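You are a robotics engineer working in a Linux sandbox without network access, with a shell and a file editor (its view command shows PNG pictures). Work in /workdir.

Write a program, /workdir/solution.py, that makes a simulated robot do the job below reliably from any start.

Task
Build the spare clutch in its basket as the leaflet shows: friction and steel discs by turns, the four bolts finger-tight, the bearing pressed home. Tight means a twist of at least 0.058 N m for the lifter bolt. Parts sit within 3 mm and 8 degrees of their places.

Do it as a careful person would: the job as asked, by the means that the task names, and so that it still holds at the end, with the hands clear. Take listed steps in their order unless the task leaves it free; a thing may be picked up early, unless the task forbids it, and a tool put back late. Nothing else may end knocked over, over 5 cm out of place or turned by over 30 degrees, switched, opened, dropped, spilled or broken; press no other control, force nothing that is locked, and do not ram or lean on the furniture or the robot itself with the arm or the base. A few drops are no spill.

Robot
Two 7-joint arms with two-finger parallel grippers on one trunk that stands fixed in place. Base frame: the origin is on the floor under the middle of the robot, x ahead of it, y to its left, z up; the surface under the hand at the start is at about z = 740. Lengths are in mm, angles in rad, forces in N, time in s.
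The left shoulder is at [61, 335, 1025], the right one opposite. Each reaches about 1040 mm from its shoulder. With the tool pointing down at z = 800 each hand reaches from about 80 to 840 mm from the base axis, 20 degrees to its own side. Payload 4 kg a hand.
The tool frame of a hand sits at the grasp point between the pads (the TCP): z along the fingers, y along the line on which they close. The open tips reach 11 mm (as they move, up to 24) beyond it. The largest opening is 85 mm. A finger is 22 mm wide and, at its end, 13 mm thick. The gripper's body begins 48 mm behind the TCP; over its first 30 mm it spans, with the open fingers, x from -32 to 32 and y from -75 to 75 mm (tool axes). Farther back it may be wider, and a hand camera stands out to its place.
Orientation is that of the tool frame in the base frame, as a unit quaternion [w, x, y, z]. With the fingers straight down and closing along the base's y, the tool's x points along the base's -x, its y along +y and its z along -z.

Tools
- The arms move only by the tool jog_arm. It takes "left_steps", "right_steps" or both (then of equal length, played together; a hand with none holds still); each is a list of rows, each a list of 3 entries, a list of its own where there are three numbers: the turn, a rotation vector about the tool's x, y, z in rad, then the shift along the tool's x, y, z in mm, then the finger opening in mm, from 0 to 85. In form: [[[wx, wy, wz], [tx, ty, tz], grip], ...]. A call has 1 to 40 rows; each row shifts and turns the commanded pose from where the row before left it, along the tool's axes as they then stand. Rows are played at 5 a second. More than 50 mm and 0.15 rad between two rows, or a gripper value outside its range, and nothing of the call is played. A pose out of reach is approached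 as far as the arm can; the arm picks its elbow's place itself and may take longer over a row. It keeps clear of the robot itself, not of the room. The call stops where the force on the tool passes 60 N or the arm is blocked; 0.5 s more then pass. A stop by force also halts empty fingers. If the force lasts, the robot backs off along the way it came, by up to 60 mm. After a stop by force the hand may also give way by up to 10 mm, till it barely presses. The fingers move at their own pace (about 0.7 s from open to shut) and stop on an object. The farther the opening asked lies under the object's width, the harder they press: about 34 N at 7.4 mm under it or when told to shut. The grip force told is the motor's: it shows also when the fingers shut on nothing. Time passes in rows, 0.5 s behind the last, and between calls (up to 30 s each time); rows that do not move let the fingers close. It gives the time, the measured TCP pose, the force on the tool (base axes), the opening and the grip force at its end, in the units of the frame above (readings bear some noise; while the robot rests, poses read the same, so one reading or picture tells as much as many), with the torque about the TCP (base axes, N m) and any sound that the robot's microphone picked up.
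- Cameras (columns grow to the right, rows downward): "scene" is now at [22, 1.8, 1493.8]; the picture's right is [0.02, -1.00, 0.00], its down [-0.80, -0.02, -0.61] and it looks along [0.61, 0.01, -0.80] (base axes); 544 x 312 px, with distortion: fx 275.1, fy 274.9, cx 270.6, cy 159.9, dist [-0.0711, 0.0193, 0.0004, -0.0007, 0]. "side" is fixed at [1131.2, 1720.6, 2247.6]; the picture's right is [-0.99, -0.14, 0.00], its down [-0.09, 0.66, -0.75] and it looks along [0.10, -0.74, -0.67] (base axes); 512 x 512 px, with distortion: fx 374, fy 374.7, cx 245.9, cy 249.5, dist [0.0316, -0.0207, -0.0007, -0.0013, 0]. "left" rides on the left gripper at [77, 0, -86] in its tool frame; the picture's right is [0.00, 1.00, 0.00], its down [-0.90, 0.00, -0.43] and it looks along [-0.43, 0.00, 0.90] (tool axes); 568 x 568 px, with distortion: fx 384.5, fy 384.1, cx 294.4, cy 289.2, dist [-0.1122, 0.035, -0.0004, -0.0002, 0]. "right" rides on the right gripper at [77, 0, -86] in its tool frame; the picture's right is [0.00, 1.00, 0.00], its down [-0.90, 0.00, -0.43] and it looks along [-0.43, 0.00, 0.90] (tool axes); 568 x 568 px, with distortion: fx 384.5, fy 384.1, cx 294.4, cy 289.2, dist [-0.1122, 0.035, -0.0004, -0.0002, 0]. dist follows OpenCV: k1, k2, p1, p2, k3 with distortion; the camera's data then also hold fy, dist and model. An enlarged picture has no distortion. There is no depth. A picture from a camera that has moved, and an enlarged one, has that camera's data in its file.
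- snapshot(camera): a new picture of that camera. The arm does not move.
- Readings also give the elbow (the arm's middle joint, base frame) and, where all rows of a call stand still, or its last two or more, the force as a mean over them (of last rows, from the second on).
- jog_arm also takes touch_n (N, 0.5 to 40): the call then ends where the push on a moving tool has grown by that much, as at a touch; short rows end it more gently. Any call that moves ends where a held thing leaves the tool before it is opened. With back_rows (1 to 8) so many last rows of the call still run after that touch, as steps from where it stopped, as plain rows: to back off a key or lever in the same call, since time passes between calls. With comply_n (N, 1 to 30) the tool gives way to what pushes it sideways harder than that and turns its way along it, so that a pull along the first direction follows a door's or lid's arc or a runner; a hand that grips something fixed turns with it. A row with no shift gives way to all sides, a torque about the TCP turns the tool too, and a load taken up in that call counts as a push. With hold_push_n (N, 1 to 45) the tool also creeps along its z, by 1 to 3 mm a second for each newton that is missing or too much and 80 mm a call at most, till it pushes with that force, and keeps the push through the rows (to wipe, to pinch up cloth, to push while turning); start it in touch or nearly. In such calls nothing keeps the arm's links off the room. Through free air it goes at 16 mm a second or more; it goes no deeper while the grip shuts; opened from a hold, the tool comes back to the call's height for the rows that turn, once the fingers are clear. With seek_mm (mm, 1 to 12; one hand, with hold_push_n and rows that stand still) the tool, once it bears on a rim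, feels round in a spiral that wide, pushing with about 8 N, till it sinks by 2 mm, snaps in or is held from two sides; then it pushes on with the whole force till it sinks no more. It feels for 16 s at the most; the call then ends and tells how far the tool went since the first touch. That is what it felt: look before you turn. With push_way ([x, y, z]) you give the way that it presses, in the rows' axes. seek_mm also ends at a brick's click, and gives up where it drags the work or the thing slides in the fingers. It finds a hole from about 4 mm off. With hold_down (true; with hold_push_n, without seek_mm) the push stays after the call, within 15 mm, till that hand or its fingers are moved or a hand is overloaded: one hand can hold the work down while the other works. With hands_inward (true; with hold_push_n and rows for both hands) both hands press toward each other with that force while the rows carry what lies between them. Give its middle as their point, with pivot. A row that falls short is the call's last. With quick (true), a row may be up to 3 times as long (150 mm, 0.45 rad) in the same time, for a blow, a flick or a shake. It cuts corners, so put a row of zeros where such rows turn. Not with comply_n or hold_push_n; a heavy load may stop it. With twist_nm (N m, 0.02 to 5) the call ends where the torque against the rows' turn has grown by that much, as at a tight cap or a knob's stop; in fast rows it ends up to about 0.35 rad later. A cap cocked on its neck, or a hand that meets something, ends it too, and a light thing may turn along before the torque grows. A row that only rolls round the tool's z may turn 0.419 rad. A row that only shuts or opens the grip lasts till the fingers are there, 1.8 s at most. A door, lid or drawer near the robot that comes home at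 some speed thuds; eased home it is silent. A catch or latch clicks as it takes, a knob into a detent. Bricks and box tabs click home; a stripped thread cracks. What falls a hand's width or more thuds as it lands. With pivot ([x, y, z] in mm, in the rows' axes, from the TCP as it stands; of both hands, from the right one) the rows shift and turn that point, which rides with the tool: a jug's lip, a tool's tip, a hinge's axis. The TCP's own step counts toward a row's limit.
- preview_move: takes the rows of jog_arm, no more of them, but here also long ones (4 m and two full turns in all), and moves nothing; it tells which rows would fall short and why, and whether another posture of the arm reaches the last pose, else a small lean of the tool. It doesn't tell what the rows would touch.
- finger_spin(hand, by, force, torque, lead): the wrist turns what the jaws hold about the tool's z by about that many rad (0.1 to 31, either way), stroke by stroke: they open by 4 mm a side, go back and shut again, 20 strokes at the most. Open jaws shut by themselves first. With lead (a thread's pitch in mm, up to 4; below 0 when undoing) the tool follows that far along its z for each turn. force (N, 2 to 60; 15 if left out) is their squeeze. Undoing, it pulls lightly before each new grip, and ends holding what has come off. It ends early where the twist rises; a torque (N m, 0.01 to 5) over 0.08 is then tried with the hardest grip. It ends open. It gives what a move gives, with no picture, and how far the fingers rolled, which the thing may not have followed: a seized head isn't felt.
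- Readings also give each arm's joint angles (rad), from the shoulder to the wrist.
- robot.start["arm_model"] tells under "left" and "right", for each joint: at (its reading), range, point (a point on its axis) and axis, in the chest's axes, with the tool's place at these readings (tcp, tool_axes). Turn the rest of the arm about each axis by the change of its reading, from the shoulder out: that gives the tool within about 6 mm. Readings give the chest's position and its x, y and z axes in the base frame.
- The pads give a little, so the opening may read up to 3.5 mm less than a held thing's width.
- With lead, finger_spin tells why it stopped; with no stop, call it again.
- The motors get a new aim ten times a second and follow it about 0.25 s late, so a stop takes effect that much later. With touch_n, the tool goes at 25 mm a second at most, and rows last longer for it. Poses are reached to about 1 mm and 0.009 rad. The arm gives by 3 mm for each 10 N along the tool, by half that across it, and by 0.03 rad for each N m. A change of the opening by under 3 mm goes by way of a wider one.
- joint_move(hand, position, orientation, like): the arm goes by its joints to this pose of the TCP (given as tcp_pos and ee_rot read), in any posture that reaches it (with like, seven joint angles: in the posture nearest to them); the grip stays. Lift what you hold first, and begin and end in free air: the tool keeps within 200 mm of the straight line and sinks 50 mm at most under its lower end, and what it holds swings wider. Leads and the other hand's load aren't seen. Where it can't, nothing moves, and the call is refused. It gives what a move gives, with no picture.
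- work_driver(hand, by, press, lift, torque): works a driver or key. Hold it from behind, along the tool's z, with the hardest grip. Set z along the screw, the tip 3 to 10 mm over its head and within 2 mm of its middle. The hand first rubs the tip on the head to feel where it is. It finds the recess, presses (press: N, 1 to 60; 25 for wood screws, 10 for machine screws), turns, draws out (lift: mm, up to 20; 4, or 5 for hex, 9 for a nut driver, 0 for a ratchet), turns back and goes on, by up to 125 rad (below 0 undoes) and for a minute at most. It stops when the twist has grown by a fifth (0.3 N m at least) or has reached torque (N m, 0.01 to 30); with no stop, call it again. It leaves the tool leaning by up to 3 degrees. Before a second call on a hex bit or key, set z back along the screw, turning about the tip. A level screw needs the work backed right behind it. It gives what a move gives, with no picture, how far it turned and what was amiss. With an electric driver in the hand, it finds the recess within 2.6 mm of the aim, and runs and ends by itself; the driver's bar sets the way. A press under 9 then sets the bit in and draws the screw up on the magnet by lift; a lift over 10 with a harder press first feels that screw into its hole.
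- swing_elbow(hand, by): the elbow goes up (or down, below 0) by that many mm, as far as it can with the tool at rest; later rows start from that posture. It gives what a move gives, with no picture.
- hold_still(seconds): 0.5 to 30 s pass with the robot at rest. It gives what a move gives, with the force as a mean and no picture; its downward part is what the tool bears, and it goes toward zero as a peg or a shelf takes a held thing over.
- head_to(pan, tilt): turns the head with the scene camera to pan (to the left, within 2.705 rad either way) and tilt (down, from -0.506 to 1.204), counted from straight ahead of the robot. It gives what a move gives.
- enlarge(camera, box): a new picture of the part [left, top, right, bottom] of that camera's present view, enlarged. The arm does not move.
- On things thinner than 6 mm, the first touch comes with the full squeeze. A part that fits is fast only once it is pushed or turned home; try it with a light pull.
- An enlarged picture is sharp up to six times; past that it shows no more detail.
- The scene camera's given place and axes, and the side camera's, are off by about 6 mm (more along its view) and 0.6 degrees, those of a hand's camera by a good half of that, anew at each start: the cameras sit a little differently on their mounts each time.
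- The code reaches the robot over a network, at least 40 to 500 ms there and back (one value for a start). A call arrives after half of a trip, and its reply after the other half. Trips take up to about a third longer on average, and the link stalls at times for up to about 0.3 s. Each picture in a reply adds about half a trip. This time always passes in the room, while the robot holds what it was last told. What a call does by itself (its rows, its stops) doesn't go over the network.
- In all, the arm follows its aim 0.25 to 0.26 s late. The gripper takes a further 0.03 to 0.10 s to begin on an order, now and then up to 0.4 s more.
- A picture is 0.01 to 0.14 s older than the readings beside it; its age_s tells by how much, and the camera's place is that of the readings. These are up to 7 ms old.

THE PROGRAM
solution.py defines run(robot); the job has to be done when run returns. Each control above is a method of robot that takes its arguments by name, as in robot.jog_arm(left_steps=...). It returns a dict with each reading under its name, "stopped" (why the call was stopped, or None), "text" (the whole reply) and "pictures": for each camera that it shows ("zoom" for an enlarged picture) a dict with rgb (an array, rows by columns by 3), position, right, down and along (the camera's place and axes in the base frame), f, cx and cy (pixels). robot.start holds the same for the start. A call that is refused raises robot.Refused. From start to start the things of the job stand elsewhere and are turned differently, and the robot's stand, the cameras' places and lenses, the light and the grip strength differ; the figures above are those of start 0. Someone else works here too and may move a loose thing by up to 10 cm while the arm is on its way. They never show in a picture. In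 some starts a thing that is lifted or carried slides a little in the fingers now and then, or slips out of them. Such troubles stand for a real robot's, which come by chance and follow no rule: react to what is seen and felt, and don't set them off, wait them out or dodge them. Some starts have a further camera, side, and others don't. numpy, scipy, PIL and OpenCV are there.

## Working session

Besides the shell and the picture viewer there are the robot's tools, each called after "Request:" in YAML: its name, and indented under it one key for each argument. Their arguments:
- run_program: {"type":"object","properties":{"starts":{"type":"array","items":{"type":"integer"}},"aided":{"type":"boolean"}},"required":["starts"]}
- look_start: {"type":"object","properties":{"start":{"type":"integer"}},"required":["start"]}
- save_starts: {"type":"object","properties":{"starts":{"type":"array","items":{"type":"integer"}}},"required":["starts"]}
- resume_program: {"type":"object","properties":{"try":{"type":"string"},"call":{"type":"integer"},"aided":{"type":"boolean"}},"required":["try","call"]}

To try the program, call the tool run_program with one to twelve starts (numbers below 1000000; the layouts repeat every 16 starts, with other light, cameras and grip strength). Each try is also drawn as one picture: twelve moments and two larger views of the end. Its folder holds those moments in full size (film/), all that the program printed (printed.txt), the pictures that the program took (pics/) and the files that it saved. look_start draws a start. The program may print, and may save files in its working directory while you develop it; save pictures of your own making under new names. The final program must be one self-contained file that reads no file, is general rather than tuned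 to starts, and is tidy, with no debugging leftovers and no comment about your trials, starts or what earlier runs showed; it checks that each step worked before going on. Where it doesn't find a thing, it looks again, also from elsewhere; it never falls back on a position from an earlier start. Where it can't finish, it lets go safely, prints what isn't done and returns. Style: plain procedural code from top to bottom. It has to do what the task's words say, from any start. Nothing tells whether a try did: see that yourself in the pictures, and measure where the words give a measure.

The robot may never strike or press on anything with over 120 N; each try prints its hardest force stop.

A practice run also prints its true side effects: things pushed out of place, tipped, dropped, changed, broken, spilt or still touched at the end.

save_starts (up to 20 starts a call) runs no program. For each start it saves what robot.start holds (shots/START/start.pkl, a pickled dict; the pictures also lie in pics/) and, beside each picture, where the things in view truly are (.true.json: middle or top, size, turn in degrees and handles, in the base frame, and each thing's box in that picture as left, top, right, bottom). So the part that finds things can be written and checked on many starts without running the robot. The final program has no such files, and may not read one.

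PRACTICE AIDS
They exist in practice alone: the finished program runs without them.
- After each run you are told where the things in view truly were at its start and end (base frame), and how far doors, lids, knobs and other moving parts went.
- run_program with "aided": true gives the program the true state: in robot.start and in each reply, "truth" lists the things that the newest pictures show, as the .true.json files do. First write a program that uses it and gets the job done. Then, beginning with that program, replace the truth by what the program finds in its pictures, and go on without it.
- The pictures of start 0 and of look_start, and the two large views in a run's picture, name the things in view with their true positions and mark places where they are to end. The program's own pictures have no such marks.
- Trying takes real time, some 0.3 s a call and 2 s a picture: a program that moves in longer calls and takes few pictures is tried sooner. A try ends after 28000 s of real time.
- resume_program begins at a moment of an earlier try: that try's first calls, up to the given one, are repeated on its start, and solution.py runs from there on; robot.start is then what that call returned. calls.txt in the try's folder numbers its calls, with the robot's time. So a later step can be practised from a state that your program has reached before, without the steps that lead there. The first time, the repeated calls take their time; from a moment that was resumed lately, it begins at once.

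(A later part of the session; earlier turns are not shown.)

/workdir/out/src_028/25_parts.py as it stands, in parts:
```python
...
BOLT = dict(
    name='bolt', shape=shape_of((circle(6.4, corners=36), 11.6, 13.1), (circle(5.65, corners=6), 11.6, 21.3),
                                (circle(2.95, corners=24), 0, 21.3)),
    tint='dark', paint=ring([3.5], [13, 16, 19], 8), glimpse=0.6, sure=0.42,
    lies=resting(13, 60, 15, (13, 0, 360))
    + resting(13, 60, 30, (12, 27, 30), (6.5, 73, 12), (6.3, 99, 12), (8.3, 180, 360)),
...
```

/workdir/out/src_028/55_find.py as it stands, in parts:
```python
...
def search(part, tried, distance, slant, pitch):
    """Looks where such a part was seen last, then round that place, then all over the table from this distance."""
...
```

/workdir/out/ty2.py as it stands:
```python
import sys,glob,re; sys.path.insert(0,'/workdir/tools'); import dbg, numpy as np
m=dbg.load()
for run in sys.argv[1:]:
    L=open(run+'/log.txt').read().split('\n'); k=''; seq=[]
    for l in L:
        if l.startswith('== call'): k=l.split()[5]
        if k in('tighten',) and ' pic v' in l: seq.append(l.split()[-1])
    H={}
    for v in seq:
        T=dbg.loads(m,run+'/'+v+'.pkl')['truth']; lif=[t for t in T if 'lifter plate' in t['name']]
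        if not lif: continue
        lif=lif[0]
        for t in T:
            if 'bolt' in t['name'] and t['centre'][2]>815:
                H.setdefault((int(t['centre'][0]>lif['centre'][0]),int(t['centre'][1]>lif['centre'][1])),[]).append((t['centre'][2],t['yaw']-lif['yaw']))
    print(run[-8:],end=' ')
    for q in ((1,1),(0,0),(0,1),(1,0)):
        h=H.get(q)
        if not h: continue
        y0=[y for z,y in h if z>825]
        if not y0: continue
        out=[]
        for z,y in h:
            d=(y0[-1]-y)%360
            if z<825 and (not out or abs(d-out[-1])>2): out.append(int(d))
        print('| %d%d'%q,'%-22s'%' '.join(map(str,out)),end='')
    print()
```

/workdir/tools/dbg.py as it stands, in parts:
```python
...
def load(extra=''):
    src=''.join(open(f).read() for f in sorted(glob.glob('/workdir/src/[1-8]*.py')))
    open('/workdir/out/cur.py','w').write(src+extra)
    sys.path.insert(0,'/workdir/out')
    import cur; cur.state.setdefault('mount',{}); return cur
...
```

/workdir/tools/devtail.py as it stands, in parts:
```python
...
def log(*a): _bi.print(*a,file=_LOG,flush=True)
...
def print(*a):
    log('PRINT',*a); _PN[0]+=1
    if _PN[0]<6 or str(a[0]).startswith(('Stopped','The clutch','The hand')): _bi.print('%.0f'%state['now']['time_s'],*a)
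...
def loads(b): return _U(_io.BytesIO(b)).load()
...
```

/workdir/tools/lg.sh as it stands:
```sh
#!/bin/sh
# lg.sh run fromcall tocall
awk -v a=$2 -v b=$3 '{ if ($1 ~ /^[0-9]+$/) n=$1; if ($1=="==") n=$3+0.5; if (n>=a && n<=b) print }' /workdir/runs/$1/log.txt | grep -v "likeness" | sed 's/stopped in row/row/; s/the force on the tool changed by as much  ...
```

```bash
cd /workdir; tools/lg.sh 028_start150 318 345 210; sed -n 1,40p runs/028_start150/calls.txt | head -3; grep -n "^33[0-9]\b\| 33[0-9]" runs/028_start150/calls.txt | cut -c1-400 | head -12
```

```text
318 678 jm r (601.7 -30.1 926.7 h-0 l9.9) w60.7/0 F[ 1 -1  1] e[ 0.3  0.3 -0.2]   
319 pic v085
refine -> CORE (584.5 -30.4 784.5 h2.6 l0.0) from (584.4 -30.4 784.5 h3.2 l0.0) 0.48 T[[-0.5 -0.4] z[784.0, 808.0] y-88.0 t0]
best_turn -> LIFTER (584.0 -29.4 815.6 h3.3 l0.2) 0.88 T[[-1.  -0.4] z[816.0, 824.0] y-87.0 t0]
seated -> LIFTER (584.0 -29.4 815.6 h3.3 l0.2) seat (584.5 -30.4 815.2 h2.6 l0.0) in=True T[[-1.  -0.4] z[816.0, 824.0] y-87.0 t0]
== call 319 t678 cpu131 true_up 
== call 319 t678 cpu131 install BOLT
320 680 jm r (538.1 -236.4 890.2 h-15 l0.1) w60.7/0 F[0 0 0] e[0.4 0.  0.4]   
321 pic v086
notice -> BOL(504.5 -222.5 747.2 h-41.9 l95.0)0.89 | 5 hints 
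322 690 jm r (498.9 -229.7 862.5 h180 l9.9) w60.7/0 F[ 0 -1  0] e[0.  0.1 0.1]   
323 pic v087
closer -> BOLT (504.6 -222.8 747.1 h-59.3 l96.6) 0.65 T[[ 0.3 -1. ] z[738.0, 755.0] y47.0 t96]
find -> BOLT (504.6 -222.8 747.1 h-59.3 l96.6) T[[ 0.3 -1. ] z[738.0, 755.0] y47.0 t96]
choose_grip -> right w10 c13.0 (525.1 -242.0 766.5 h137 l6.6)
324 694 jm r (525.5 -242.3 815.4 h137 l6.6) w60.7/0 F[0 0 0] e[ 0.4 -0.3 -0.1]   
325 695 jog r (525.6 -242.2 815.5 h137 l6.6) w24.6/0 F[ 0 -1  0]   
326 pic v088
best_turn -> BOLT (504.5 -222.8 747.2 h-63.6 l96.4) 0.70 T[[ 0.2 -1.1] z[738.0, 755.0] y47.0 t96]
choose_grip -> right w10 c-0.5 (524.7 -242.0 765.2 h136 l6.4)
327 697 jm r (524.5 -242.3 815.6 h136 l6.6) w24.6/0 F[0 0 0] e[-0.2 -0.3  0.1]   
328 700 jog r (525.3 -241.6 770.0 h136 l6.7) w24.6/0 F[ 0 -1  0]   
329 702 jog r (525.5 -241.9 765.3 h136 l6.5) w24.6/0 F[-1  0  1] STOP row 7: touch  
330 703 jog r (524.4 -241.7 765.7 h136 l6.5) w11.3/32 F[0 0 0]   
pick -> right
331 705 jog r (523.4 -244.4 824.9 h136 l6.5) w11.3/32 F[ 0 -1  0]   
332 710 jm r (554.5 -120.7 905.7 h143 l41.8) w0.3/31 F[ 0 -1 -1] e[ 0.3  0.  -0. ] STOP stopped: the held thing left the tool HEARD thud, thud 
TROUBLE in travel the right arm was stopped on its way (stopped: the held thing left the tool; the commanded pose is now the measured one)
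PRINT Trying again: the right arm was stopped on its way (stopped: the held thing left the tool; the commanded pose is now the measured one).
334 713 jog r (554.5 -120.8 905.8 h143 l41.8) w24.0/0 F[0 0 0]   
335 717 jm r (613.4 10.8 921.4 h60 l9.9) w24.0/0 F[-1 -1  0] e[0.1 0.3 0.5]   
336 pic v089
refine -> LIFTER (583.6 -30.2 815.1 h3.2 l0.0) from (584.0 -29.4 815.2 h3.3 l0.0) 0.87 T[[-1.4 -1.2] z[816.0, 824.0] y-87.0 t0]
best_turn -> BOLT (601.0 -8.8 817.4 h-8.9 l0.1) 0.18 T[[-17.1 307.2] z[740.0, 761.0] y7.0 t0]
337 726 jm r (568.5 -30.2 915.7 h-150 l0.2) w24.0/0 F[0 0 0] e[ 0.3 -0.9  0.1]   
338 pic v090
refine -> LIFTER (584.3 -29.0 815.1 h3.2 l0.0) from (583.6 -30.2 815.2 h3.2 l0.0) 0.80 T[[-0.7  0. ] z[816.0, 824.0] y-87.0 t0]
best_turn -> BOLT (601.3 -10.3 817.3 h15.1 l0.2) 0.14 T[[-16.6 305.7] z[740.0, 761.0] y7.0 t0]
seated -> None
339 727 jm r (560.6 -44.1 927.0 h-150 l0.3) w24.0/0 F[1 1 0] e[0.  0.5 0.1]   
340 pic v091
341 736 jm r (586.8 -27.4 929.6 h60 l9.9) w24.0/0 F[0 0 1] e[ 0.3  0.1 -0.1]   
342 pic v092
hunt -> BOLT (581.8 -35.0 812.1 h65.7 l140.5) 0.35 T[[-34.4 287.6] z[740.0, 761.0] y7.0 t0]
343 749 jm r (550.8 -124.6 1035.7 h45 l0.3) w24.0/0 F[0 0 0] e[-0.2 -0.3  0.1]   
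344 pic v093
notice ->  | 4 hints 
345 752 jm r (637.2 -298.5 893.8 h45 l0.1) w24.0/0 F[0 0 0] e[ 0.2 -0.1 -0. ]   
1 6.2 s joint_move
2 8.5 s joint_move
3 8.6 s enlarge
142:142 331.8 s joint_move
143:143 331.8 s enlarge
144:144 332.8 s joint_move
145:145 334.2 s jog_arm
146:146 335.2 s jog_arm
147:147 336.4 s jog_arm
148:148 337.9 s joint_move
149:149 337.9 s enlarge
330:330 703.4 s jog_arm
331:331 705.2 s jog_arm
332:332 710.5 s joint_move
333:333 712.0 s hold_still
```

```bash
cd /workdir; export OMP_NUM_THREADS=1; python out/ty2.py runs/028_* 2>&1 | cut -c1-220; grep -h "finger_spin" -A1 runs/028_start143/log.txt runs/028_start140/log.txt | cut -c1-260
```

```text
start136 | 11 248                   | 00 276 2 6               | 01 313 7 11 14 17 21     | 10 260 340 345           
start137 | 11 176 252               | 00 206 209 320           | 01 288 22                | 10 294 28                
start138 | 11 237 240               | 00 310 4                 | 01 322 39                | 10 296 6                 
start139 | 11 258 298               | 00 272 324 359           | 01 297 354 358           | 10 245 310 329           
start140 | 11 230                   | 00 307 351               | 01 318 41                | 10 297 24 27             
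start141 | 11 164 266               | 00 276 352 356 359 3     | 01 315 17 21             | 10 293 3 6 9             
start142 | 11 264                   | 00 276 2 6 17            | 01 329 7 14 17           | 10 271 339 343 346 349 352
start143 | 11 262 282               | 00 277 354 358 0         | 01 325 353 357 0 4       | 10 289                   
start144 | 11 147 144 246           | 00 246 329 340           | 01 298 346 349 352       | 10 279 331 335 340 344   
start145 | 11 240 249               | 00 241 300 332           | 01 274 313 321           | 10 237 298 313 316       
start146 | 11 246                   | 00 297 7                 | 01 317 42                | 10 271 21 26             
start150 
    417 995 finger_spin r (505.0 89.8 852.8 h38 l0.5) w16.4/0 F[0 1 0]   rolled 16.232/6 M[-0.01, 0.04, -0.04]
    418 1064 finger_spin r (505.2 90.2 850.5 h48 l0.3) w16.4/0 F[ 0  0 -1]   rolled 15.533/6 M[0.01, -0.02, -0.03]
    419 1103 finger_spin r (505.0 88.8 849.8 h165 l0.5) w16.7/0 F[-1  0  0] STOP it turns too hard, or the strokes slip, at about 0.11 N m  rolled 3.543/4 M[-0.01, -0.01, -0.02]
    EXTRA {'left_mean force': [0.09, -0.19, 0.1], 'right_mean force': [-0.03, -0.18, -0.12], 'fingers rolled': 3.543, 'strokes': 4} it turns too hard, or the strokes slip, at about 0.11 N m
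--
    430 1185 finger_spin r (465.6 51.9 852.0 h27 l0.6) w17.3/0 F[0 0 0]   rolled 17.628/6 M[-0.04, 0.01, 0.0]
    431 1255 finger_spin r (466.0 51.7 850.1 h27 l0.6) w15.9/0 F[ 1  1 -1]   rolled 15.708/6 M[0.02, -0.02, 0.02]
    432 1281 finger_spin r (465.9 51.6 849.7 h87 l0.8) w16.5/0 F[0 1 1] STOP it turns too hard, or the strokes slip, at about 0.10 N m  rolled 1.937/3 M[0.01, 0.03, 0.02]
    EXTRA {'left_mean force': [-0.2, 0.09, 0.08], 'right_mean force': [0.26, -0.17, -0.16], 'fingers rolled': 1.937, 'strokes': 3} it turns too hard, or the strokes slip, at about 0.10 N m
--
    444 1364 finger_spin r (467.1 89.5 853.4 h35 l0.3) w16.2/0 F[-1  0  0]   rolled 16.93/6 M[-0.01, 0.03, -0.04]
    445 1433 finger_spin r (466.6 89.8 851.1 h34 l0.6) w16.2/0 F[1 0 0]   rolled 15.708/6 M[0.01, 0.03, 0.02]
    446 1468 finger_spin r (467.2 89.8 850.1 h-163 l0.5) w16.2/0 F[-1  0  0] STOP the twist at the wrist rose to the torque asked for  rolled 3.822/4 M[0.0, 0.0, 0.01]
    EXTRA {'left_mean force': [-0.06, -0.02, -0.22], 'right_mean force': [-0.09, 0.23, -0.01], 'fingers rolled': 3.822, 'strokes': 4} the twist at the wrist rose to the torque asked for
--
    458 1548 finger_spin r (504.4 50.7 851.6 h30 l0.5) w16.0/0 F[0 0 0]   rolled 17.279/6 M[0.0, 0.01, 0.01]
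    459 1614 finger_spin r (504.0 51.0 849.7 h30 l1.0) w16.0/0 F[0 0 0]   rolled 12.566/6 M[0.01, 0.03, 0.0]
    460 1635 finger_spin r (503.9 50.8 849.7 h-172 l0.5) w17.3/0 F[0 0 0] STOP the twist at the wrist rose to the torque asked for  rolled 0.314/2 M[0.0, -0.01, 0.02]
    EXTRA {'left_mean force': [-0.08, -0.08, 0.08], 'right_mean force': [0.07, -0.01, -0.11], 'fingers rolled': 0.314, 'strokes': 2} the twist at the wrist rose to the torque asked for
--
    384 1052 finger_spin r (553.5 -11.9 853.0 h48 l0.4) w15.9/0 F[0 0 0]   rolled 17.977/6 M[-0.01, 0.03, 0.0]
    385 1130 finger_spin r (554.3 -12.0 850.1 h51 l1.1) w15.9/0 F[ 0  0 -1]   rolled 15.656/7 M[0.03, -0.01, -0.01]
    386 1154 finger_spin r (555.1 -12.1 850.0 h156 l1.2) w17.1/0 F[ 0 -1  0] STOP the twist at the wrist rose to the torque asked for  rolled 1.065/3 M[-0.01, -0.01, -0.03]
    EXTRA {'left_mean force': [-0.16, -0.07, -0.02], 'right_mean force': [-0.01, 0.04, -0.05], 'fingers rolled': 1.065, 'strokes': 3} the twist at the wrist rose to the torque asked for
--
    397 1238 finger_spin r (516.4 -49.1 852.8 h11 l0.6) w16.0/0 F[0 0 0]   rolled 16.755/6 M[-0.01, 0.01, -0.01]
    398 1307 finger_spin r (514.7 -49.2 851.4 h11 l0.2) w16.0/0 F[0 0 0]   rolled 15.708/6 M[0.01, -0.02, 0.01]
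    399 1355 finger_spin r (515.9 -48.6 850.9 h-177 l0.1) w16.0/0 F[0 0 0] STOP the twist at the wrist rose to the torque asked for  rolled 3.142/5 M[-0.01, 0.02, -0.02]
    EXTRA {'left_mean force': [-0.06, -0.1, -0.11], 'right_mean force': [0.31, 0.01, 0.15], 'fingers rolled': 3.142, 'strokes': 5} the twist at the wrist rose to the torque asked for
--
    410 1438 finger_spin r (516.4 -10.9 853.6 h14 l0.3) w15.8/0 F[ 0 -1  0]   rolled 17.453/6 M[-0.02, 0.01, -0.01]
    411 1507 finger_spin r (516.0 -10.8 851.6 h24 l0.3) w15.8/0 F[0 0 0]   rolled 15.533/6 M[0.0, -0.01, -0.04]
    412 1543 finger_spin r (516.4 -10.9 851.2 h70 l0.4) w15.8/0 F[0 0 0] STOP the twist at the wrist rose to the torque asked for  rolled 2.478/4 M[0.02, 0.04, 0.0]
    EXTRA {'left_mean force': [-0.11, -0.11, -0.27], 'right_mean force': [-0.29, -0.17, -0.08], 'fingers rolled': 2.478, 'strokes': 4} the twist at the wrist rose to the torque asked for
--
    423 1627 finger_spin r (553.7 -49.5 852.9 h17 l0.6) w15.8/0 F[0 0 0]   rolled 16.232/6 M[-0.02, 0.0, -0.01]
    424 1713 finger_spin r (553.3 -50.0 851.1 h161 l0.7) w15.8/0 F[0 0 0] STOP the twist at the wrist rose to the torque asked for  rolled 13.142/8 M[0.03, -0.01, 0.0]
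    EXTRA {'left_mean force': [-0.11, -0.12, -0.13], 'right_mean force': [0.08, 0.07, -0.07], 'fingers rolled': 13.142, 'strokes': 8} the twist at the wrist rose to the torque asked for
```

```bash
cd /workdir; f() { awk '/^== call.*tighten/{n++} n>=A && n<=B' A=$2 B=$3 runs/$1/log.txt | awk '/ jog /{printf " |%s %s", $8, $10; next} /resting_twist/{printf " %s", $4; next} /best_turn/{printf "\n   %s %s %s\n", $7,$(NF-1),$(NF-2); next} /SNUG/{printf "\n SNUG %s %s\n",$4,$5} /^== call/{print}'; }; f 028_start141 5 5;  f 028_start144 5 5; f 028_start137 5 8; grep -h "finger_spin" runs/028_start141/log.txt runs/028_start144/log.txt runs/028_start137/log.txt | grep STOP | cut -c1-220
```

```text
== call 478 t1606 cpu157 tighten 
 |h-92 w24.3/0
   h35.4 y-90.0 833.0]
 |h-25 w24.0/0 |h-25 w24.0/0 |h-25 w9.9/24 |h-30 w9.9/24 -0.015 |h-34 w9.9/24 0.010 |h-39 w9.9/24 -0.035 |h-45 w9.9/24 -0.020 |h-50 w9.9/24 0.005 |h-55 w9.9/24 0.010 |h-59 w9.9/24 -0.005 |h-65 w9.9/24 0.020 |h-69 w9.9/24 0.005 |h-74 w9.9/24 -0.040 |h-80 w9.9/24 0.010 |h-85 w9.9/24 -0.015 |h-90 w9.9/24 0.000 |h-94 w9.9/24 0.000 |h-99 w9.9/23 -0.005 |h-104 w9.9/24 -0.005 |h-110 w9.9/24 -0.010 |h-114 w9.9/24 0.000 |h-119 w9.9/24 -0.015 |h-125 w9.9/24 0.005 |h-130 w9.9/24 0.005 |h-134 w9.9/24 0.085 0.100 |h-139 w10.3/24 0.140 0.115
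 SNUG (115, np.True_)
 |h-139 w20.3/0 |h-139 w20.3/0
   h48.6 y168.0 833.0]
== call 479 t1581 cpu178 tighten 
 |h-129 w24.5/0
   h-5.6 y-8.0 833.0]
 |h-66 w24.5/0 |h-66 w24.5/0 |h-66 w10.1/22 |h-70 w10.1/21 0.005 |h-76 w10.1/22 0.010 |h-81 w10.1/22 0.000 |h-85 w10.1/22 -0.005 |h-91 w10.1/22 0.030 |h-96 w10.1/21 0.025 |h-100 w10.1/22 -0.025 |h-106 w10.1/22 -0.020 |h-110 w10.1/22 -0.005 |h-116 w10.1/22 0.020 |h-121 w10.1/21 0.010 |h-126 w10.1/22 0.015 |h-131 w10.1/22 0.000 |h-135 w10.1/22 -0.005 |h-140 w10.1/22 -0.005 |h-146 w10.1/22 0.010 |h-151 w10.1/22 0.005 |h-156 w10.1/22 -0.005 |h-161 w10.1/22 0.025 |h-165 w10.1/22 -0.005 |h-170 w10.1/22 0.050 |h-175 w10.1/22 0.135 0.113
 SNUG (110, np.True_)
 |h-176 w20.1/0 |h-176 w20.1/0
   h5.5 y-110.0 833.0]
== call 462 t1584 cpu140 tighten 
 |h-153 w24.3/0
   h29.9 y-151.0 833.0]
 |h-90 w24.3/0 |h-90 w24.3/0 |h-90 w10.2/33 |h-95 w10.2/33 0.000 |h-100 w10.2/33 0.015 |h-105 w10.2/33 -0.005 |h-110 w10.2/33 0.010 |h-115 w10.2/33 0.005 |h-120 w10.2/33 -0.020 |h-125 w10.2/32 -0.030 |h-130 w10.2/33 -0.010 |h-135 w10.2/33 0.000 |h-140 w10.2/33 0.015 |h-145 w10.2/33 0.000 |h-150 w10.2/33 -0.025 |h-155 w10.2/33 -0.010 |h-160 w10.2/33 -0.015 |h-165 w10.2/33 0.015 |h-170 w10.2/33 0.100 |h-175 w10.4/33 0.140 0.147
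 SNUG (85, np.True_)
 |h-175 w20.3/0 |h-175 w20.3/0
   h8.2 y131.0 833.0]
== call 530 t1683 cpu141 tighten 
 |h-78 w23.8/0
   h-17.4 y161.0 833.0]
 |h-17 w23.8/0 |h-17 w23.8/0 |h-17 w10.1/33 |h-22 w10.1/33 -0.015 |h-27 w10.1/33 0.010 |h-32 w10.1/32 -0.005 |h-37 w10.1/33 -0.010 |h-43 w10.1/32 0.000 |h-47 w10.1/33 -0.005 |h-52 w10.1/33 0.015 |h-57 w10.1/33 0.005 |h-62 w10.1/32 0.035 |h-67 w10.1/33 -0.005 |h-72 w10.1/33 -0.005 |h-77 w10.1/33 0.000 |h-83 w10.1/33 -0.005 |h-87 w10.1/32 -0.010 |h-92 w10.1/33 0.000 |h-97 w10.1/33 0.030 |h-102 w10.1/33 0.035 |h-107 w10.1/33 0.045 |h-112 w10.1/33 0.050 |h-117 w10.1/33 0.035 |h-122 w10.1/33 0.020 |h-127 w10.1/34 0.030 |h-132 w10.1/33 0.040 |h-137 w10.5/32 0.170 0.147
 SNUG (120, np.True_)
 |h-138 w19.7/0 |h-138 w19.7/0
   h-10.1 y49.0 833.0]
== call 619 t1806 cpu143 tighten 
 |h-69 w23.9/0
   h-5.7 y53.0 833.0]
 |h-6 w23.9/0 |h-6 w23.9/0 |h-6 w9.9/32 |h-11 w9.9/33 0.020 |h-16 w9.9/32 0.015 |h-21 w9.9/33 0.050 |h-25 w9.9/33 0.020 |h-31 w9.9/32 0.015 |h-36 w9.9/33 0.005 |h-40 w9.9/32 0.025 |h-46 w9.9/33 0.020 |h-51 w9.9/32 0.035 |h-56 w9.9/33 0.040 |h-61 w9.9/33 0.055 |h-65 w9.9/32 0.060 |h-70 w9.9/33 0.050 |h-75 w9.9/33 0.050 |h-81 w10.3/33 0.055 |h-86 w10.5/33 0.070 |h-90 w10.5/33 0.035 |h-95 w10.5/32 0.090 |h-101 w10.5/32 0.085 |h-105 w10.5/32 0.060 |h-110 w11.1/33 0.095 0.080
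 SNUG (105, np.True_)
 |h-111 w20.0/0 |h-111 w20.0/0
   h-37.0 y-42.0 833.0]
== call 699 t1917 cpu144 tighten 
 |h-16 w24.1/0
   h-16.3 y45.0 833.0]
 |h-16 w24.1/0 |h-16 w24.1/0 |h-16 w9.8/33 |h-21 w9.8/33 0.050 |h-26 w9.8/33 0.035 |h-31 w9.8/33 0.025 |h-36 w9.8/33 0.030 |h-41 w9.8/33 0.055 |h-46 w9.8/33 0.065 |h-51 w9.8/33 0.050 |h-56 w9.8/33 0.045 |h-61 w9.8/33 0.070 |h-66 w9.8/33 0.050 |h-71 w9.8/33 0.030 |h-76 w10.5/33 0.060 |h-81 w10.5/33 0.055 |h-86 w10.5/33 0.045 |h-91 w10.5/33 0.065 |h-96 w10.5/33 0.080 |h-101 w10.5/32 0.060 |h-106 w10.5/33 0.060 |h-111 w10.5/33 0.095 |h-116 w10.5/32 0.160 0.158
 SNUG (100, np.True_)
 |h-116 w20.0/0 |h-116 w20.0/0
   h-47.8 y-50.0 833.0]
    436 1050 finger_spin r (554.4 88.9 850.2 h132 l0.5) w16.9/0 F[-1  0  0] STOP it turns too hard, or the strokes slip, at about 0.06 N m  rolled 10.716/6 M[0.01, 0.0, -0.01]
    449 1234 finger_spin r (514.7 51.6 850.2 h-163 l0.7) w15.8/0 F[ 1 -1 -1] STOP it turns too hard, or the strokes slip, at about 0.11 N m  rolled 3.264/4 M[0.0, 0.0, 0.01]
    462 1420 finger_spin r (515.8 90.0 848.9 h-166 l0.5) w15.9/0 F[-1  0  0] STOP the twist at the wrist rose to the torque asked for  rolled 3.491/4 M[-0.01, 0.0, 0.01]
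    475 1603 finger_spin r (553.2 50.9 850.1 h-162 l0.8) w16.4/0 F[0 0 0] STOP the twist at the wrist rose to the torque asked for  rolled 3.264/4 M[-0.03, -0.03, 0.02]
    436 1031 finger_spin r (554.0 38.0 851.4 h93 l1.1) w17.1/0 F[0 0 0] STOP it turns too hard, or the strokes slip, at about 0.06 N m  rolled 8.727/5 M[0.02, -0.02, 0.02]
    449 1208 finger_spin r (516.1 0.6 850.2 h77 l0.5) w16.3/0 F[-1 -1 -1] STOP it turns too hard, or the strokes slip, at about 0.08 N m  rolled 1.641/3 M[-0.03, 0.01, 0.01]
    463 1397 finger_spin r (516.2 37.2 849.3 h122 l0.7) w15.9/0 F[0 0 0] STOP the twist at the wrist rose to the torque asked for  rolled 3.979/4 M[0.01, -0.03, 0.0]
    476 1579 finger_spin r (553.5 0.6 850.2 h168 l1.7) w16.5/0 F[0 0 0] STOP it turns too hard, or the strokes slip, at about 0.10 N m  rolled 3.7/4 M[-0.02, 0.0, 0.0]
    421 1067 finger_spin r (455.3 88.3 850.6 h70 l1.0) w16.7/0 F[ 0 -1  1] STOP it turns too hard, or the strokes slip, at about 0.06 N m  rolled 15.08/7 M[-0.02, 0.01, 0.02]
    433 1214 finger_spin r (414.5 52.9 851.0 h84 l0.8) w16.7/0 F[0 0 0] STOP it turns too hard, or the strokes slip, at about 0.08 N m  rolled 11.345/6 M[-0.03, 0.02, -0.01]
    446 1395 finger_spin r (417.0 91.0 848.5 h46 l1.6) w16.1/0 F[0 0 0] STOP it turns too hard, or the strokes slip, at about 0.10 N m  rolled 2.443/3 M[-0.03, 0.03, 0.0]
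    459 1581 finger_spin r (452.4 51.1 848.4 h36 l0.9) w16.6/0 F[0 0 0] STOP it turns too hard, or the strokes slip, at about 0.11 N m  rolled 2.461/3 M[0.0, -0.01, 0.0]
```

View /workdir/runs/028_start150/film.png

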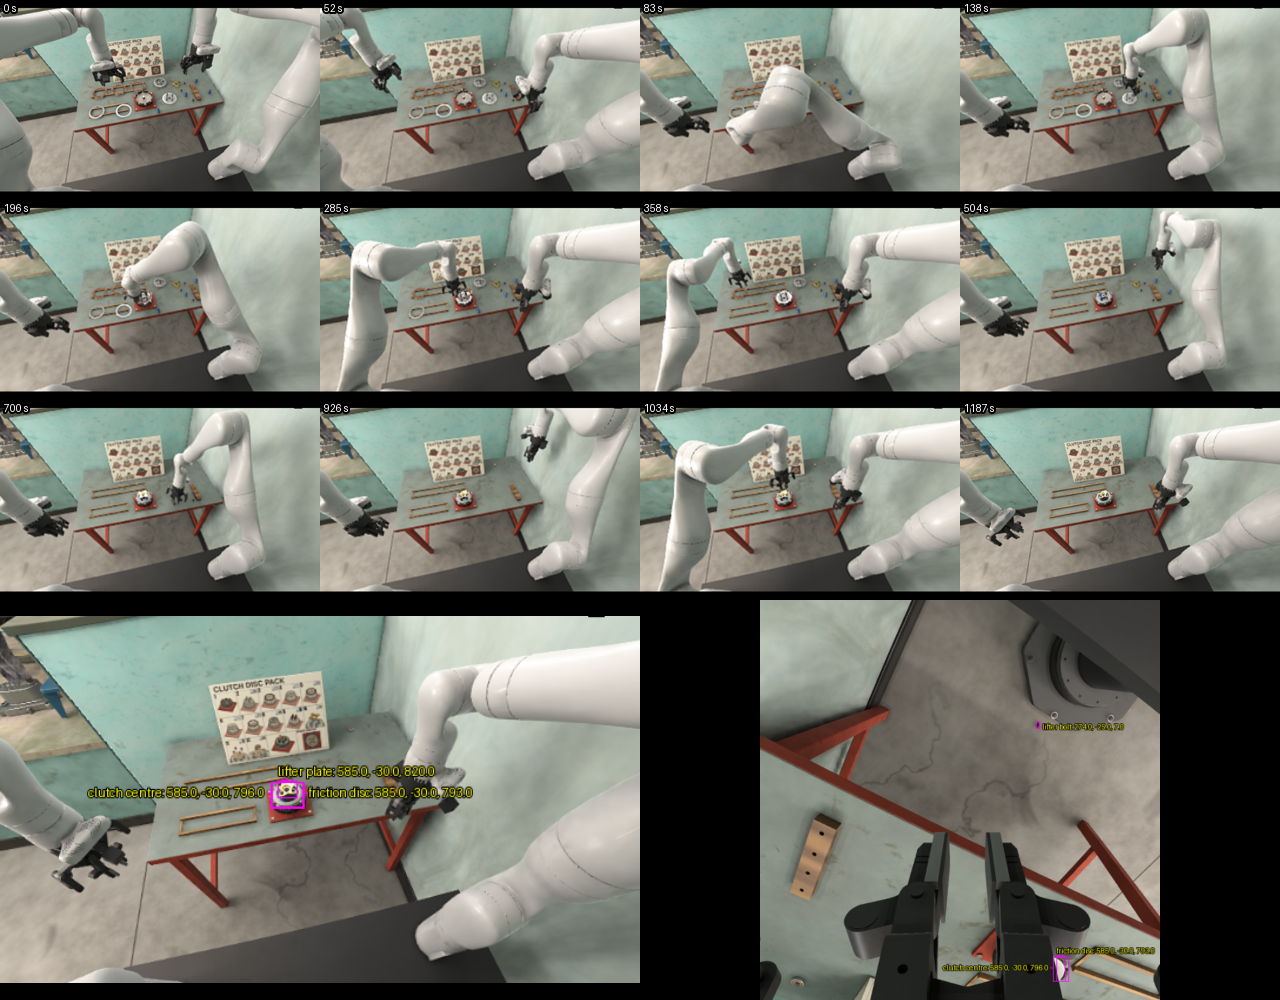

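```bash
cd /workdir; export OMP_NUM_THREADS=1; python - <<'EOF'
import sys,glob; sys.path.insert(0,'/workdir/tools'); import dbg, numpy as np
m=dbg.load()
last=None
for v in sorted(glob.glob('runs/028_start150/v*.pkl'))[:95]:
    d=dbg.loads(m,v); T=d['truth'] or []
    s=' '.join('(%.0f %.0f %.0f t%s)'%(*t['centre'],t['tilt']) for t in T if 'bolt' in t['name'])
    if s and s!=last: print(v[-8:-4],'%.0f'%d['state']['now']['time_s'],s)
    last=s or last
EOF
grep -n "notice" runs/028_start150/log.txt | head -12 | cut -c1-400; grep -h "HEARD" runs/028_*/log.txt | cut -c1-200
```

```text
v001 8 (510 -369 751 t0) (618 -316 751 t0) (684 -366 751 t0) (705 -326 750 t28)
v080 631 (510 -369 751 t0) (618 -316 751 t0) (684 -366 751 t0) (512 -229 746 t96)
v089 717 (510 -369 751 t0) (618 -316 751 t0) (684 -366 751 t0) (274 -25 7 t98)
20:  notice -> STE(535.0 120.7 745.2 h-177.4 l6.8)1.12 | 1 hints BOL(705 91)0.52
23:  notice -> FRI(735.3 -0.3 749.8 h-100.7 l0.7)1.07 FRI(734.0 145.0 752.0 h28.3 l0.0)1.08 | 3 hints 
26:  notice -> STE(562.5 300.5 749.5 h-179.8 l0.1)1.22 | 4 hints BOL(709 332)0.55
29:  notice -> FRI(734.2 288.6 751.9 h28.1 l0.0)1.00 STE(563.4 299.9 752.6 h1.3 l0.0)1.18 | 5 hints 
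48:  notice -> SPR(555.6 -518.6 740.4 h-1.9 l0.0)1.08 SPR(565.9 -335.1 740.5 h-1.5 l0.0)1.06 SPR(683.7 -462.7 740.5 h-0.8 l0.0)1.10 BOL(509.4 -370.1 740.5 h-1.7 l0.0)1.00 BOL(617.5 -316.9 740.5 h3.0 l0.0)0.93 BOL(682.8 -366.8 740.5 h18.9 l0.0)0.93 | 11 hints 
51:  notice -> BEA(937.4 -366.1 740.4 h0.9 l0.0)1.16 | 12 hints BOL(708 -330)0.71 BOL(708 -330)0.71
54:  notice -> PLA(570.8 -211.8 740.4 h71.8 l0.0)1.12 STE(738.4 -179.2 740.7 h0.8 l0.0)0.95 LIF(693.6 -301.2 740.3 h34.2 l0.0)1.13 SPR(474.2 -110.1 740.4 h-1.5 l0.0)1.13 SPR(566.1 -334.3 740.4 h-0.3 l0.0)1.11 BOL(617.3 -316.2 740.5 h5.1 l0.0)1.02 BOL(710.9 -190.6 740.5 h-1.1 l0.0)0.83 BOL(509.4 -369.2 740.5 h0.7 l0.0)0.96 BOL(706.1 -328.2 740.1 h151.6 l22.3)0.90 | 18 hints BOL(724 -157)0.80
57:  notice -> CEN(738.5 -180.8 740.5 h69.0 l0.0)1.09 | 17 hints BOL(724 -305)0.53 BOL(703 -274)0.53
61:  notice -> PLA(571.2 -211.8 740.4 h71.7 l0.0)1.15 LIF(693.9 -301.3 740.4 h34.2 l0.0)1.10 SPR(566.4 -334.3 740.4 h0.4 l0.0)1.11 SPR(474.7 -109.9 740.4 h-0.9 l0.0)1.15 BOL(617.6 -316.3 740.5 h5.2 l0.0)1.00 BOL(509.3 -369.9 740.5 h42.9 l0.0)0.98 | 17 hints 
97:  notice -> FRI(734.3 -0.9 752.0 h34.0 l0.0)1.10 FRI(734.2 144.1 752.0 h28.0 l0.0)1.03 | 16 hints 
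134:  notice -> STE(535.5 118.7 744.3 h-90.2 l7.3)1.10 STE(562.5 301.1 747.9 h-89.5 l0.4)1.23 | 15 hints BOL(513 248)0.56
171:  notice -> FRI(735.3 144.8 752.0 h28.0 l0.0)1.13 FRI(734.9 289.6 752.0 h22.1 l0.0)1.03 | 14 hints 
    1137 2532 jog l (636.6 69.4 849.4 h-123 l0.1) w0.1/18 F[-10   6  30]  HEARD snap 
    940 2269 jog r (435.6 70.5 848.5 h-96 l0.2) w0.0/23 F[-7 -8 31]  HEARD snap 
    786 2158 jog r (335.5 69.8 848.2 h-66 l0.1) w0.0/28 F[-5 -8 29]  HEARD snap 
    287 658 jm r (502.1 51.5 879.5 h-47 l0.1) w0.0/29 F[0 1 1] e[-0.3  1.1 -0.9] STOP stopped (right hand): the held thing left the tool HEARD thud 
    968 2294 jog r (484.2 70.8 847.9 h-94 l0.2) w0.0/26 F[-8 -7 29]  HEARD snap 
    814 2378 jog r (535.2 -31.1 849.1 h160 l0.3) w0.0/31 F[-6 -6 30]  HEARD snap 
    1121 2416 jog r (534.8 70.4 849.1 h-4 l0.4) w0.0/14 F[-7 -6 29]  HEARD snap 
    1266 2503 jog r (535.1 18.3 849.4 h-78 l0.1) w0.1/12 F[-8 -5 29]  HEARD snap 
    967 2248 jog r (583.7 72.3 849.7 h-34 l0.3) w0.1/19 F[-11  -7  32]  HEARD snap 
    889 2294 jog r (434.8 70.4 849.5 h-96 l0.3) w0.0/30 F[-5 -8 30]  HEARD snap 
    332 710 jm r (554.5 -120.7 905.7 h143 l41.8) w0.3/31 F[ 0 -1 -1] e[ 0.3  0.  -0. ] STOP stopped (right hand): the held thing left the tool HEARD thud, thud 
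```

```bash
cd /workdir; for r in runs/02[234]_* runs/028_*; do awk -v r=$r '/^== call/{k=$7} /find ->/{f=$0} /held thing left the tool/ && /^ +[0-9]+ /{print substr(r,6), k, $3, $5,$6,$7,$8,$9, prevw} /^ +[0-9]+ [0-9]+ (jog|jm)/{prevw=$10}' $r/log.txt; done
```

```text
022_start52 STEEL jog (512.0 225.3 821.5 h179 l0.2) w11.4/24
022_start54 FRICTION jm (744.1 194.4 844.3 h172 l0.2) w0.0/18
022_start54 SPRING jm (616.1 -80.0 878.7 h-48 l0.3) w18.0/25
022_start56 LIFTER jog (919.0 -232.5 773.8 h-168 l36.5) w84.7/0
022_start56 LIFTER jog (919.6 -218.2 773.9 h-167 l36.7) w84.0/0
022_start56 LIFTER jog (925.5 -220.3 773.7 h-170 l36.8) w84.3/0
022_start56 LIFTER jog (925.9 -214.9 771.1 h-169 l36.3) w84.4/0
022_start56 LIFTER jog (710.3 -142.1 783.3 h-168 l36.0) w7.3/31
022_start57 BOLT jm (457.3 45.8 890.4 h-61 l0.4) w10.0/28
022_start58 FRICTION jog (484.5 378.7 832.2 h-18 l9.8) w14.8/32
022_start60 BOLT jm (517.9 -50.3 890.2 h-44 l0.3) w9.8/33
022_start60 BOLT jm (595.9 -414.7 836.8 h-153 l0.3) w0.3/26
022_start63 BOLT jm (465.8 50.5 889.8 h119 l0.3) w10.1/36
023_start102 BEARING jog (924.1 -359.0 766.5 h151 l48.1) w41.9/0
023_start67 SPRING jm (678.9 -189.5 872.7 h-38 l0.3) w18.0/37
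023_start67 SPRING jog (753.7 -378.7 826.2 h89 l42.4) w17.3/32
023_start70 LIFTER jm (584.1 -28.8 858.5 h-0 l0.3) w51.2/21
023_start70 BEARING jm (869.7 -299.9 827.1 h42 l36.0) w27.2/21
023_start72 SPRING jm (617.3 52.3 881.7 h-119 l0.0) w18.3/40
023_start76 BOLT jm (507.9 -160.1 832.4 h-163 l0.1) w0.1/35
023_start76 BOLT jm (370.0 -68.3 845.9 h18 l52.7) w11.3/38
023_start78 PLATE jog (525.3 -151.5 840.4 h-27 l0.1) w65.5/30
023_start78 LIFTER jm (695.5 -174.3 847.4 h81 l0.6) w51.0/0
024_start114 FRICTION jm (591.4 148.7 844.1 h169 l8.1) w14.9/24
024_start115 FRICTION jm (522.2 16.8 849.9 h172 l7.9) w14.9/36
024_start119 STEEL jog (509.6 225.0 819.2 h-165 l0.6) w9.8/22
024_start119 SPRING jm (558.8 -230.0 862.1 h-168 l0.5) w17.4/22
024_start122 BOLT jm (347.0 60.0 890.4 h-43 l36.1) w10.1/43
028_start136 LIFTER jm (661.7 20.4 853.7 h-21 l5.1) w51.5/27
028_start139 FRICTION jog (636.6 150.1 816.6 h-11 l16.4) w15.2/32
028_start139 SPRING jm (502.1 51.5 879.5 h-47 l0.1) w17.9/31
028_start141 BOLT jm (532.8 -7.0 881.8 h-103 l0.4) w9.8/24
028_start141 BOLT jog (527.1 -195.5 777.1 h114 l59.0) w12.0/24
028_start142 BEARING jm (533.2 15.6 874.3 h-5 l35.9) w27.3/24
028_start144 SPRING jm (492.2 -269.0 863.7 h-119 l0.2) w16.9/0
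028_start145 FRICTION jog (740.9 150.1 818.0 h169 l8.3) w15.1/26
028_start150 BOLT jm (554.5 -120.7 905.7 h143 l41.8) w11.3/32
```

```bash
cd /workdir; tools/lg.sh 028_start150 279 300 200; python - <<'EOF'
import glob,re
for r in sorted(glob.glob('/workdir/runs/0[12][0-9]_*/log.txt')):
    L=open(r).read().split('\n'); part=None
    for i,l in enumerate(L):
        m=re.search(r'best_turn -> BOLT \((\S+) (\S+) (\S+) h\S+ l(\S+)\)',l)
        if m: lean=float(m[4]); part='BOLT'
        elif 'best_turn ->' in l: part=None
        if 'pick ->' in l and part and lean>40:
            w=re.search(r'l(\S+)\) w(\S+)/',L[i-1]); out='?'
            for k in L[i+1:i+40]:
                if 'TROUBLE' in k: out=k[:70]; break
                if 'seated ->' in k: out='ok' if 'None' not in k else 'notseated'; break
                if 'put_aside' in k: out='aside'; 
                if 'pick ->' in k or 'find ->' in k: break
            print(r[14:-8],'lean',lean,'hand',w and w[1],'w',w and w[2],out)
EOF
```

```text
279 pic v076
refine -> CORE (584.0 -29.8 784.3 h3.1 l0.0) from (584.7 -30.5 784.5 h2.2 l0.0) 0.62 T[[-1.   0.2] z[784.0, 808.0] y-88.0 t0]
best_turn -> SPRING (603.8 -47.7 787.2 h3.0 l1.3) 0.77 T[[-0.6  0.5] z[788.0, 820.0] y-61.0 t0]
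seated -> SPRING (603.8 -47.7 787.2 h3.0 l1.3) seat (604.1 -47.8 788.0 h3.1 l0.0) in=True T[[-0.6  0.5] z[788.0, 820.0] y-61.0 t0]
== call 279 t580 cpu101 install LIFTER
280 582 jm r (699.7 -306.6 975.2 h-45 l0.5) w24.3/0 F[0 0 0] e[ 0.4  0.2 -0.3]   
281 pic v077
notice -> LIF(694.7 -302.1 740.4 h34.1 l0.0)1.15 BOL(618.2 -317.1 740.5 h5.6 l0.0)1.10 BOL(683.5 -366.8 740.5 h18.6 l0.0)1.02 BOL(706.7 -330.3 740.7 h154.5 l24.8)0.95 | 6 hints 
282 595 jm r (699.3 -310.4 917.0 h120 l9.9) w24.3/0 F[0 1 1] e[-0.2 -0.   0.6]   
283 pic v078
closer -> LIFTER (694.9 -302.4 739.6 h34.1 l0.0) 0.85 T[[-0.1 -1.4] z[740.0, 749.0] y-146.0 t0]
find -> LIFTER (694.9 -302.4 739.6 h34.1 l0.0) T[[-0.1 -1.4] z[740.0, 749.0] y-146.0 t0]
hunt -> BOLT (708.7 -328.3 740.3 h169.2 l25.1) 0.66 T[[-0.3 -0.2] z[737.0, 764.0] y-77.0 t28]
choose_grip -> right w10 c3.0 (698.5 -322.8 776.9 h152 l13.1)
284 608 jm r (698.5 -322.7 821.8 h152 l13.0) w24.3/0 F[-1  0 -1] e[ 0.   0.1 -0.1]   
285 pic v079
best_turn -> BOLT (708.7 -327.9 741.2 h169.1 l25.9) 0.69 T[[-0.4  0.4] z[737.0, 764.0] y-77.0 t28]
choose_grip -> right w10 c3.0 (698.1 -322.0 777.5 h151 l13.9)
286 610 jm r (698.4 -321.1 822.3 h151 l14.1) w24.3/0 F[ 0 -1  1] e[0.3 0.9 0.4]   
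287 613 jog r (697.6 -321.6 782.6 h151 l14.1) w24.3/0 F[0 0 0]   
288 614 jog r (698.0 -321.0 776.4 h151 l14.1) w24.3/0 F[0 0 1]   
289 615 jm r (697.7 -321.9 777.7 h151 l14.1) w24.3/0 F[0 0 0] e[-0.4  0.1  0.1]   
290 616 jog r (697.6 -321.9 777.7 h151 l14.1) w11.1/38 F[-1  0  0]   
pick -> right
put_aside right
291 619 jog r (698.4 -322.5 837.3 h151 l14.1) w11.1/38 F[ 1  1 -1]   
292 620 jm r (698.3 -321.3 862.6 h151 l14.1) w11.1/38 F[ 0 -1  0] e[0.2 0.7 0. ]   
293 622 jm r (518.7 -212.8 836.5 h150 l12.1) w11.1/38 F[0 0 0] e[-0.3  0.3 -0.3]   
294 627 jog r (517.5 -212.5 778.6 h150 l12.0) w9.8/35 F[0 0 0] STOP row 22: touch  
295 628 jog r (517.6 -211.7 779.0 h150 l12.0) w24.3/0 F[0 0 0]   
296 629 jog r (517.1 -213.3 819.0 h150 l11.9) w24.3/0 F[0 0 0]   
297 631 jm r (521.5 -214.1 1035.4 h150 l0.2) w24.3/0 F[0 1 0] e[-0.4  0.1 -0.2]   
298 pic v080
notice -> BOL(504.7 -222.3 749.0 h-47.8 l100.4)0.99 BOL(510.2 -369.4 740.5 h-1.8 l0.0)1.01 | 6 hints 
299 635 jm r (688.5 -300.4 974.0 h165 l0.3) w24.3/0 F[0 1 0] e[ 0.4  0.1 -0.7]   
300 pic v081
notice -> LIF(694.9 -302.4 740.4 h34.0 l0.0)1.15 BOL(683.7 -367.0 740.5 h17.0 l0.0)1.03 BOL(618.2 -317.2 740.5 h3.3 l0.0)1.00 | 6 hints BOL(723 -308)0.50 BOL(723 -308)0.50
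019_start32 lean 96.3 hand 48.7 w 11.5 ok
019_start32 lean 92.1 hand 44.4 w 10.1   TROUBLE in travel there is no clear way for the right arm
019_start32 lean 93.1 hand 3.1 w 9.8   TROUBLE in travel there is no clear way for the right arm
019_start32 lean 95.7 hand 6.6 w 12.5 aside
019_start32 lean 94.4 hand 4.4 w 9.9   TROUBLE in travel there is no clear way for the right arm
019_start32 lean 72.2 hand 36.3 w 10.1 ok
019_start34 lean 65.6 hand 8.0 w 10.5   TROUBLE in travel the right arm does not reach
019_start34 lean 100.1 hand 52.0 w 11.7 ok
019_start34 lean 99.2 hand 11.3 w 13.2 aside
019_start34 lean 99.8 hand 10.5 w 12.9 aside
019_start34 lean 97.0 hand 9.7 w 12.8 aside
019_start34 lean 93.4 hand 4.3 w 10.1   TROUBLE in travel the right arm was stopped on its way (stopped (rig
019_start34 lean 98.8 hand 10.0 w 12.9 aside
019_start34 lean 103.0 hand 55.1 w 9.9   TROUBLE in travel the left arm does not reach
019_start35 lean 101.6 hand 6.8 w 12.3 aside
019_start35 lean 101.2 hand 5.9 w 12.4 aside
019_start40 lean 74.7 hand 2.5 w 10.5 ok
019_start41 lean 100.8 hand 52.7 w 11.7 ok
019_start41 lean 97.1 hand 49.5 w 10.3   TROUBLE in travel the right arm was stopped on its way (stopped (rig
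019_start41 lean 70.1 hand 4.4 w 9.9 ok
019_start42 lean 102.2 hand 9.6 w 12.8 aside
019_start42 lean 98.0 hand 8.2 w 10.1   TROUBLE in travel the right arm was stopped on its way (stopped (rig
019_start42 lean 179.0 hand 46.2 w 5.5   TROUBLE in travel there is no clear way for the right arm
019_start42 lean 179.5 hand 45.7 w 5.5   TROUBLE in travel the right arm was stopped on its way (stopped (rig
019_start42 lean 72.1 hand 12.2 w 10.4 ok
022_start52 lean 72.4 hand 1.7 w 11.2 ok
022_start54 lean 95.7 hand 9.3 w 12.8 aside
022_start54 lean 100.0 hand 6.4 w 12.9 aside
022_start54 lean 99.7 hand 10.5 w 12.5 aside
022_start54 lean 102.1 hand 3.1 w 13.0 aside
022_start54 lean 98.5 hand 9.1 w 12.3 aside
022_start54 lean 97.7 hand 9.1 w 12.8 aside
022_start54 lean 100.0 hand 7.8 w 12.8 aside
022_start57 lean 95.9 hand 60.2 w 11.7 ok
022_start60 lean 97.4 hand 10.5 w 12.8 aside
022_start60 lean 94.1 hand 6.2 w 10.0   TROUBLE in travel there is no clear way for the right arm
022_start60 lean 99.7 hand 7.2 w 12.3 aside
022_start60 lean 104.6 hand 14.8 w 13.0 aside
022_start60 lean 94.8 hand 4.8 w 10.4 ok
022_start63 lean 179.0 hand 44.0 w 5.8 aside
022_start63 lean 93.4 hand 9.9 w 12.6 aside
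022_start63 lean 97.1 hand 7.1 w 10.0 ok
023_start64 lean 93.1 hand 11.0 w 10.0 notseated
023_start74 lean 95.1 hand 5.1 w 11.5   TROUBLE in travel the right arm was stopped on its way (stopped (rig
023_start74 lean 98.2 hand 8.2 w 11.7   TROUBLE in travel the right arm was stopped on its way (stopped (rig
023_start74 lean 101.7 hand 11.5 w 12.4 aside
023_start74 lean 97.1 hand 7.2 w 11.6 ok
023_start76 lean 98.9 hand 8.9 w 11.3   TROUBLE in travel the right arm was stopped on its way (stopped (rig
023_start86 lean 94.1 hand 12.3 w 10.4 ?
023_start86 lean 93.6 hand 11.5 w 9.9 ok
023_start88 lean 98.2 hand 8.2 w 9.8   TROUBLE in travel there is no clear way for the right arm
024_start122 lean 97.8 hand 7.6 w 9.8 ok
028_start141 lean 179.0 hand 59.0 w 12.0   TROUBLE in travel the right hand was stopped as it rose (stopped in 
028_start141 lean 95.0 hand 12.9 w 10.1 ok
028_start145 lean 99.4 hand 9.5 w 10.8   TROUBLE in set_down the bolt has slipped
028_start150 lean 96.4 hand 6.5 w 11.3   TROUBLE in travel the right arm was stopped on its way (stopped (rig
```

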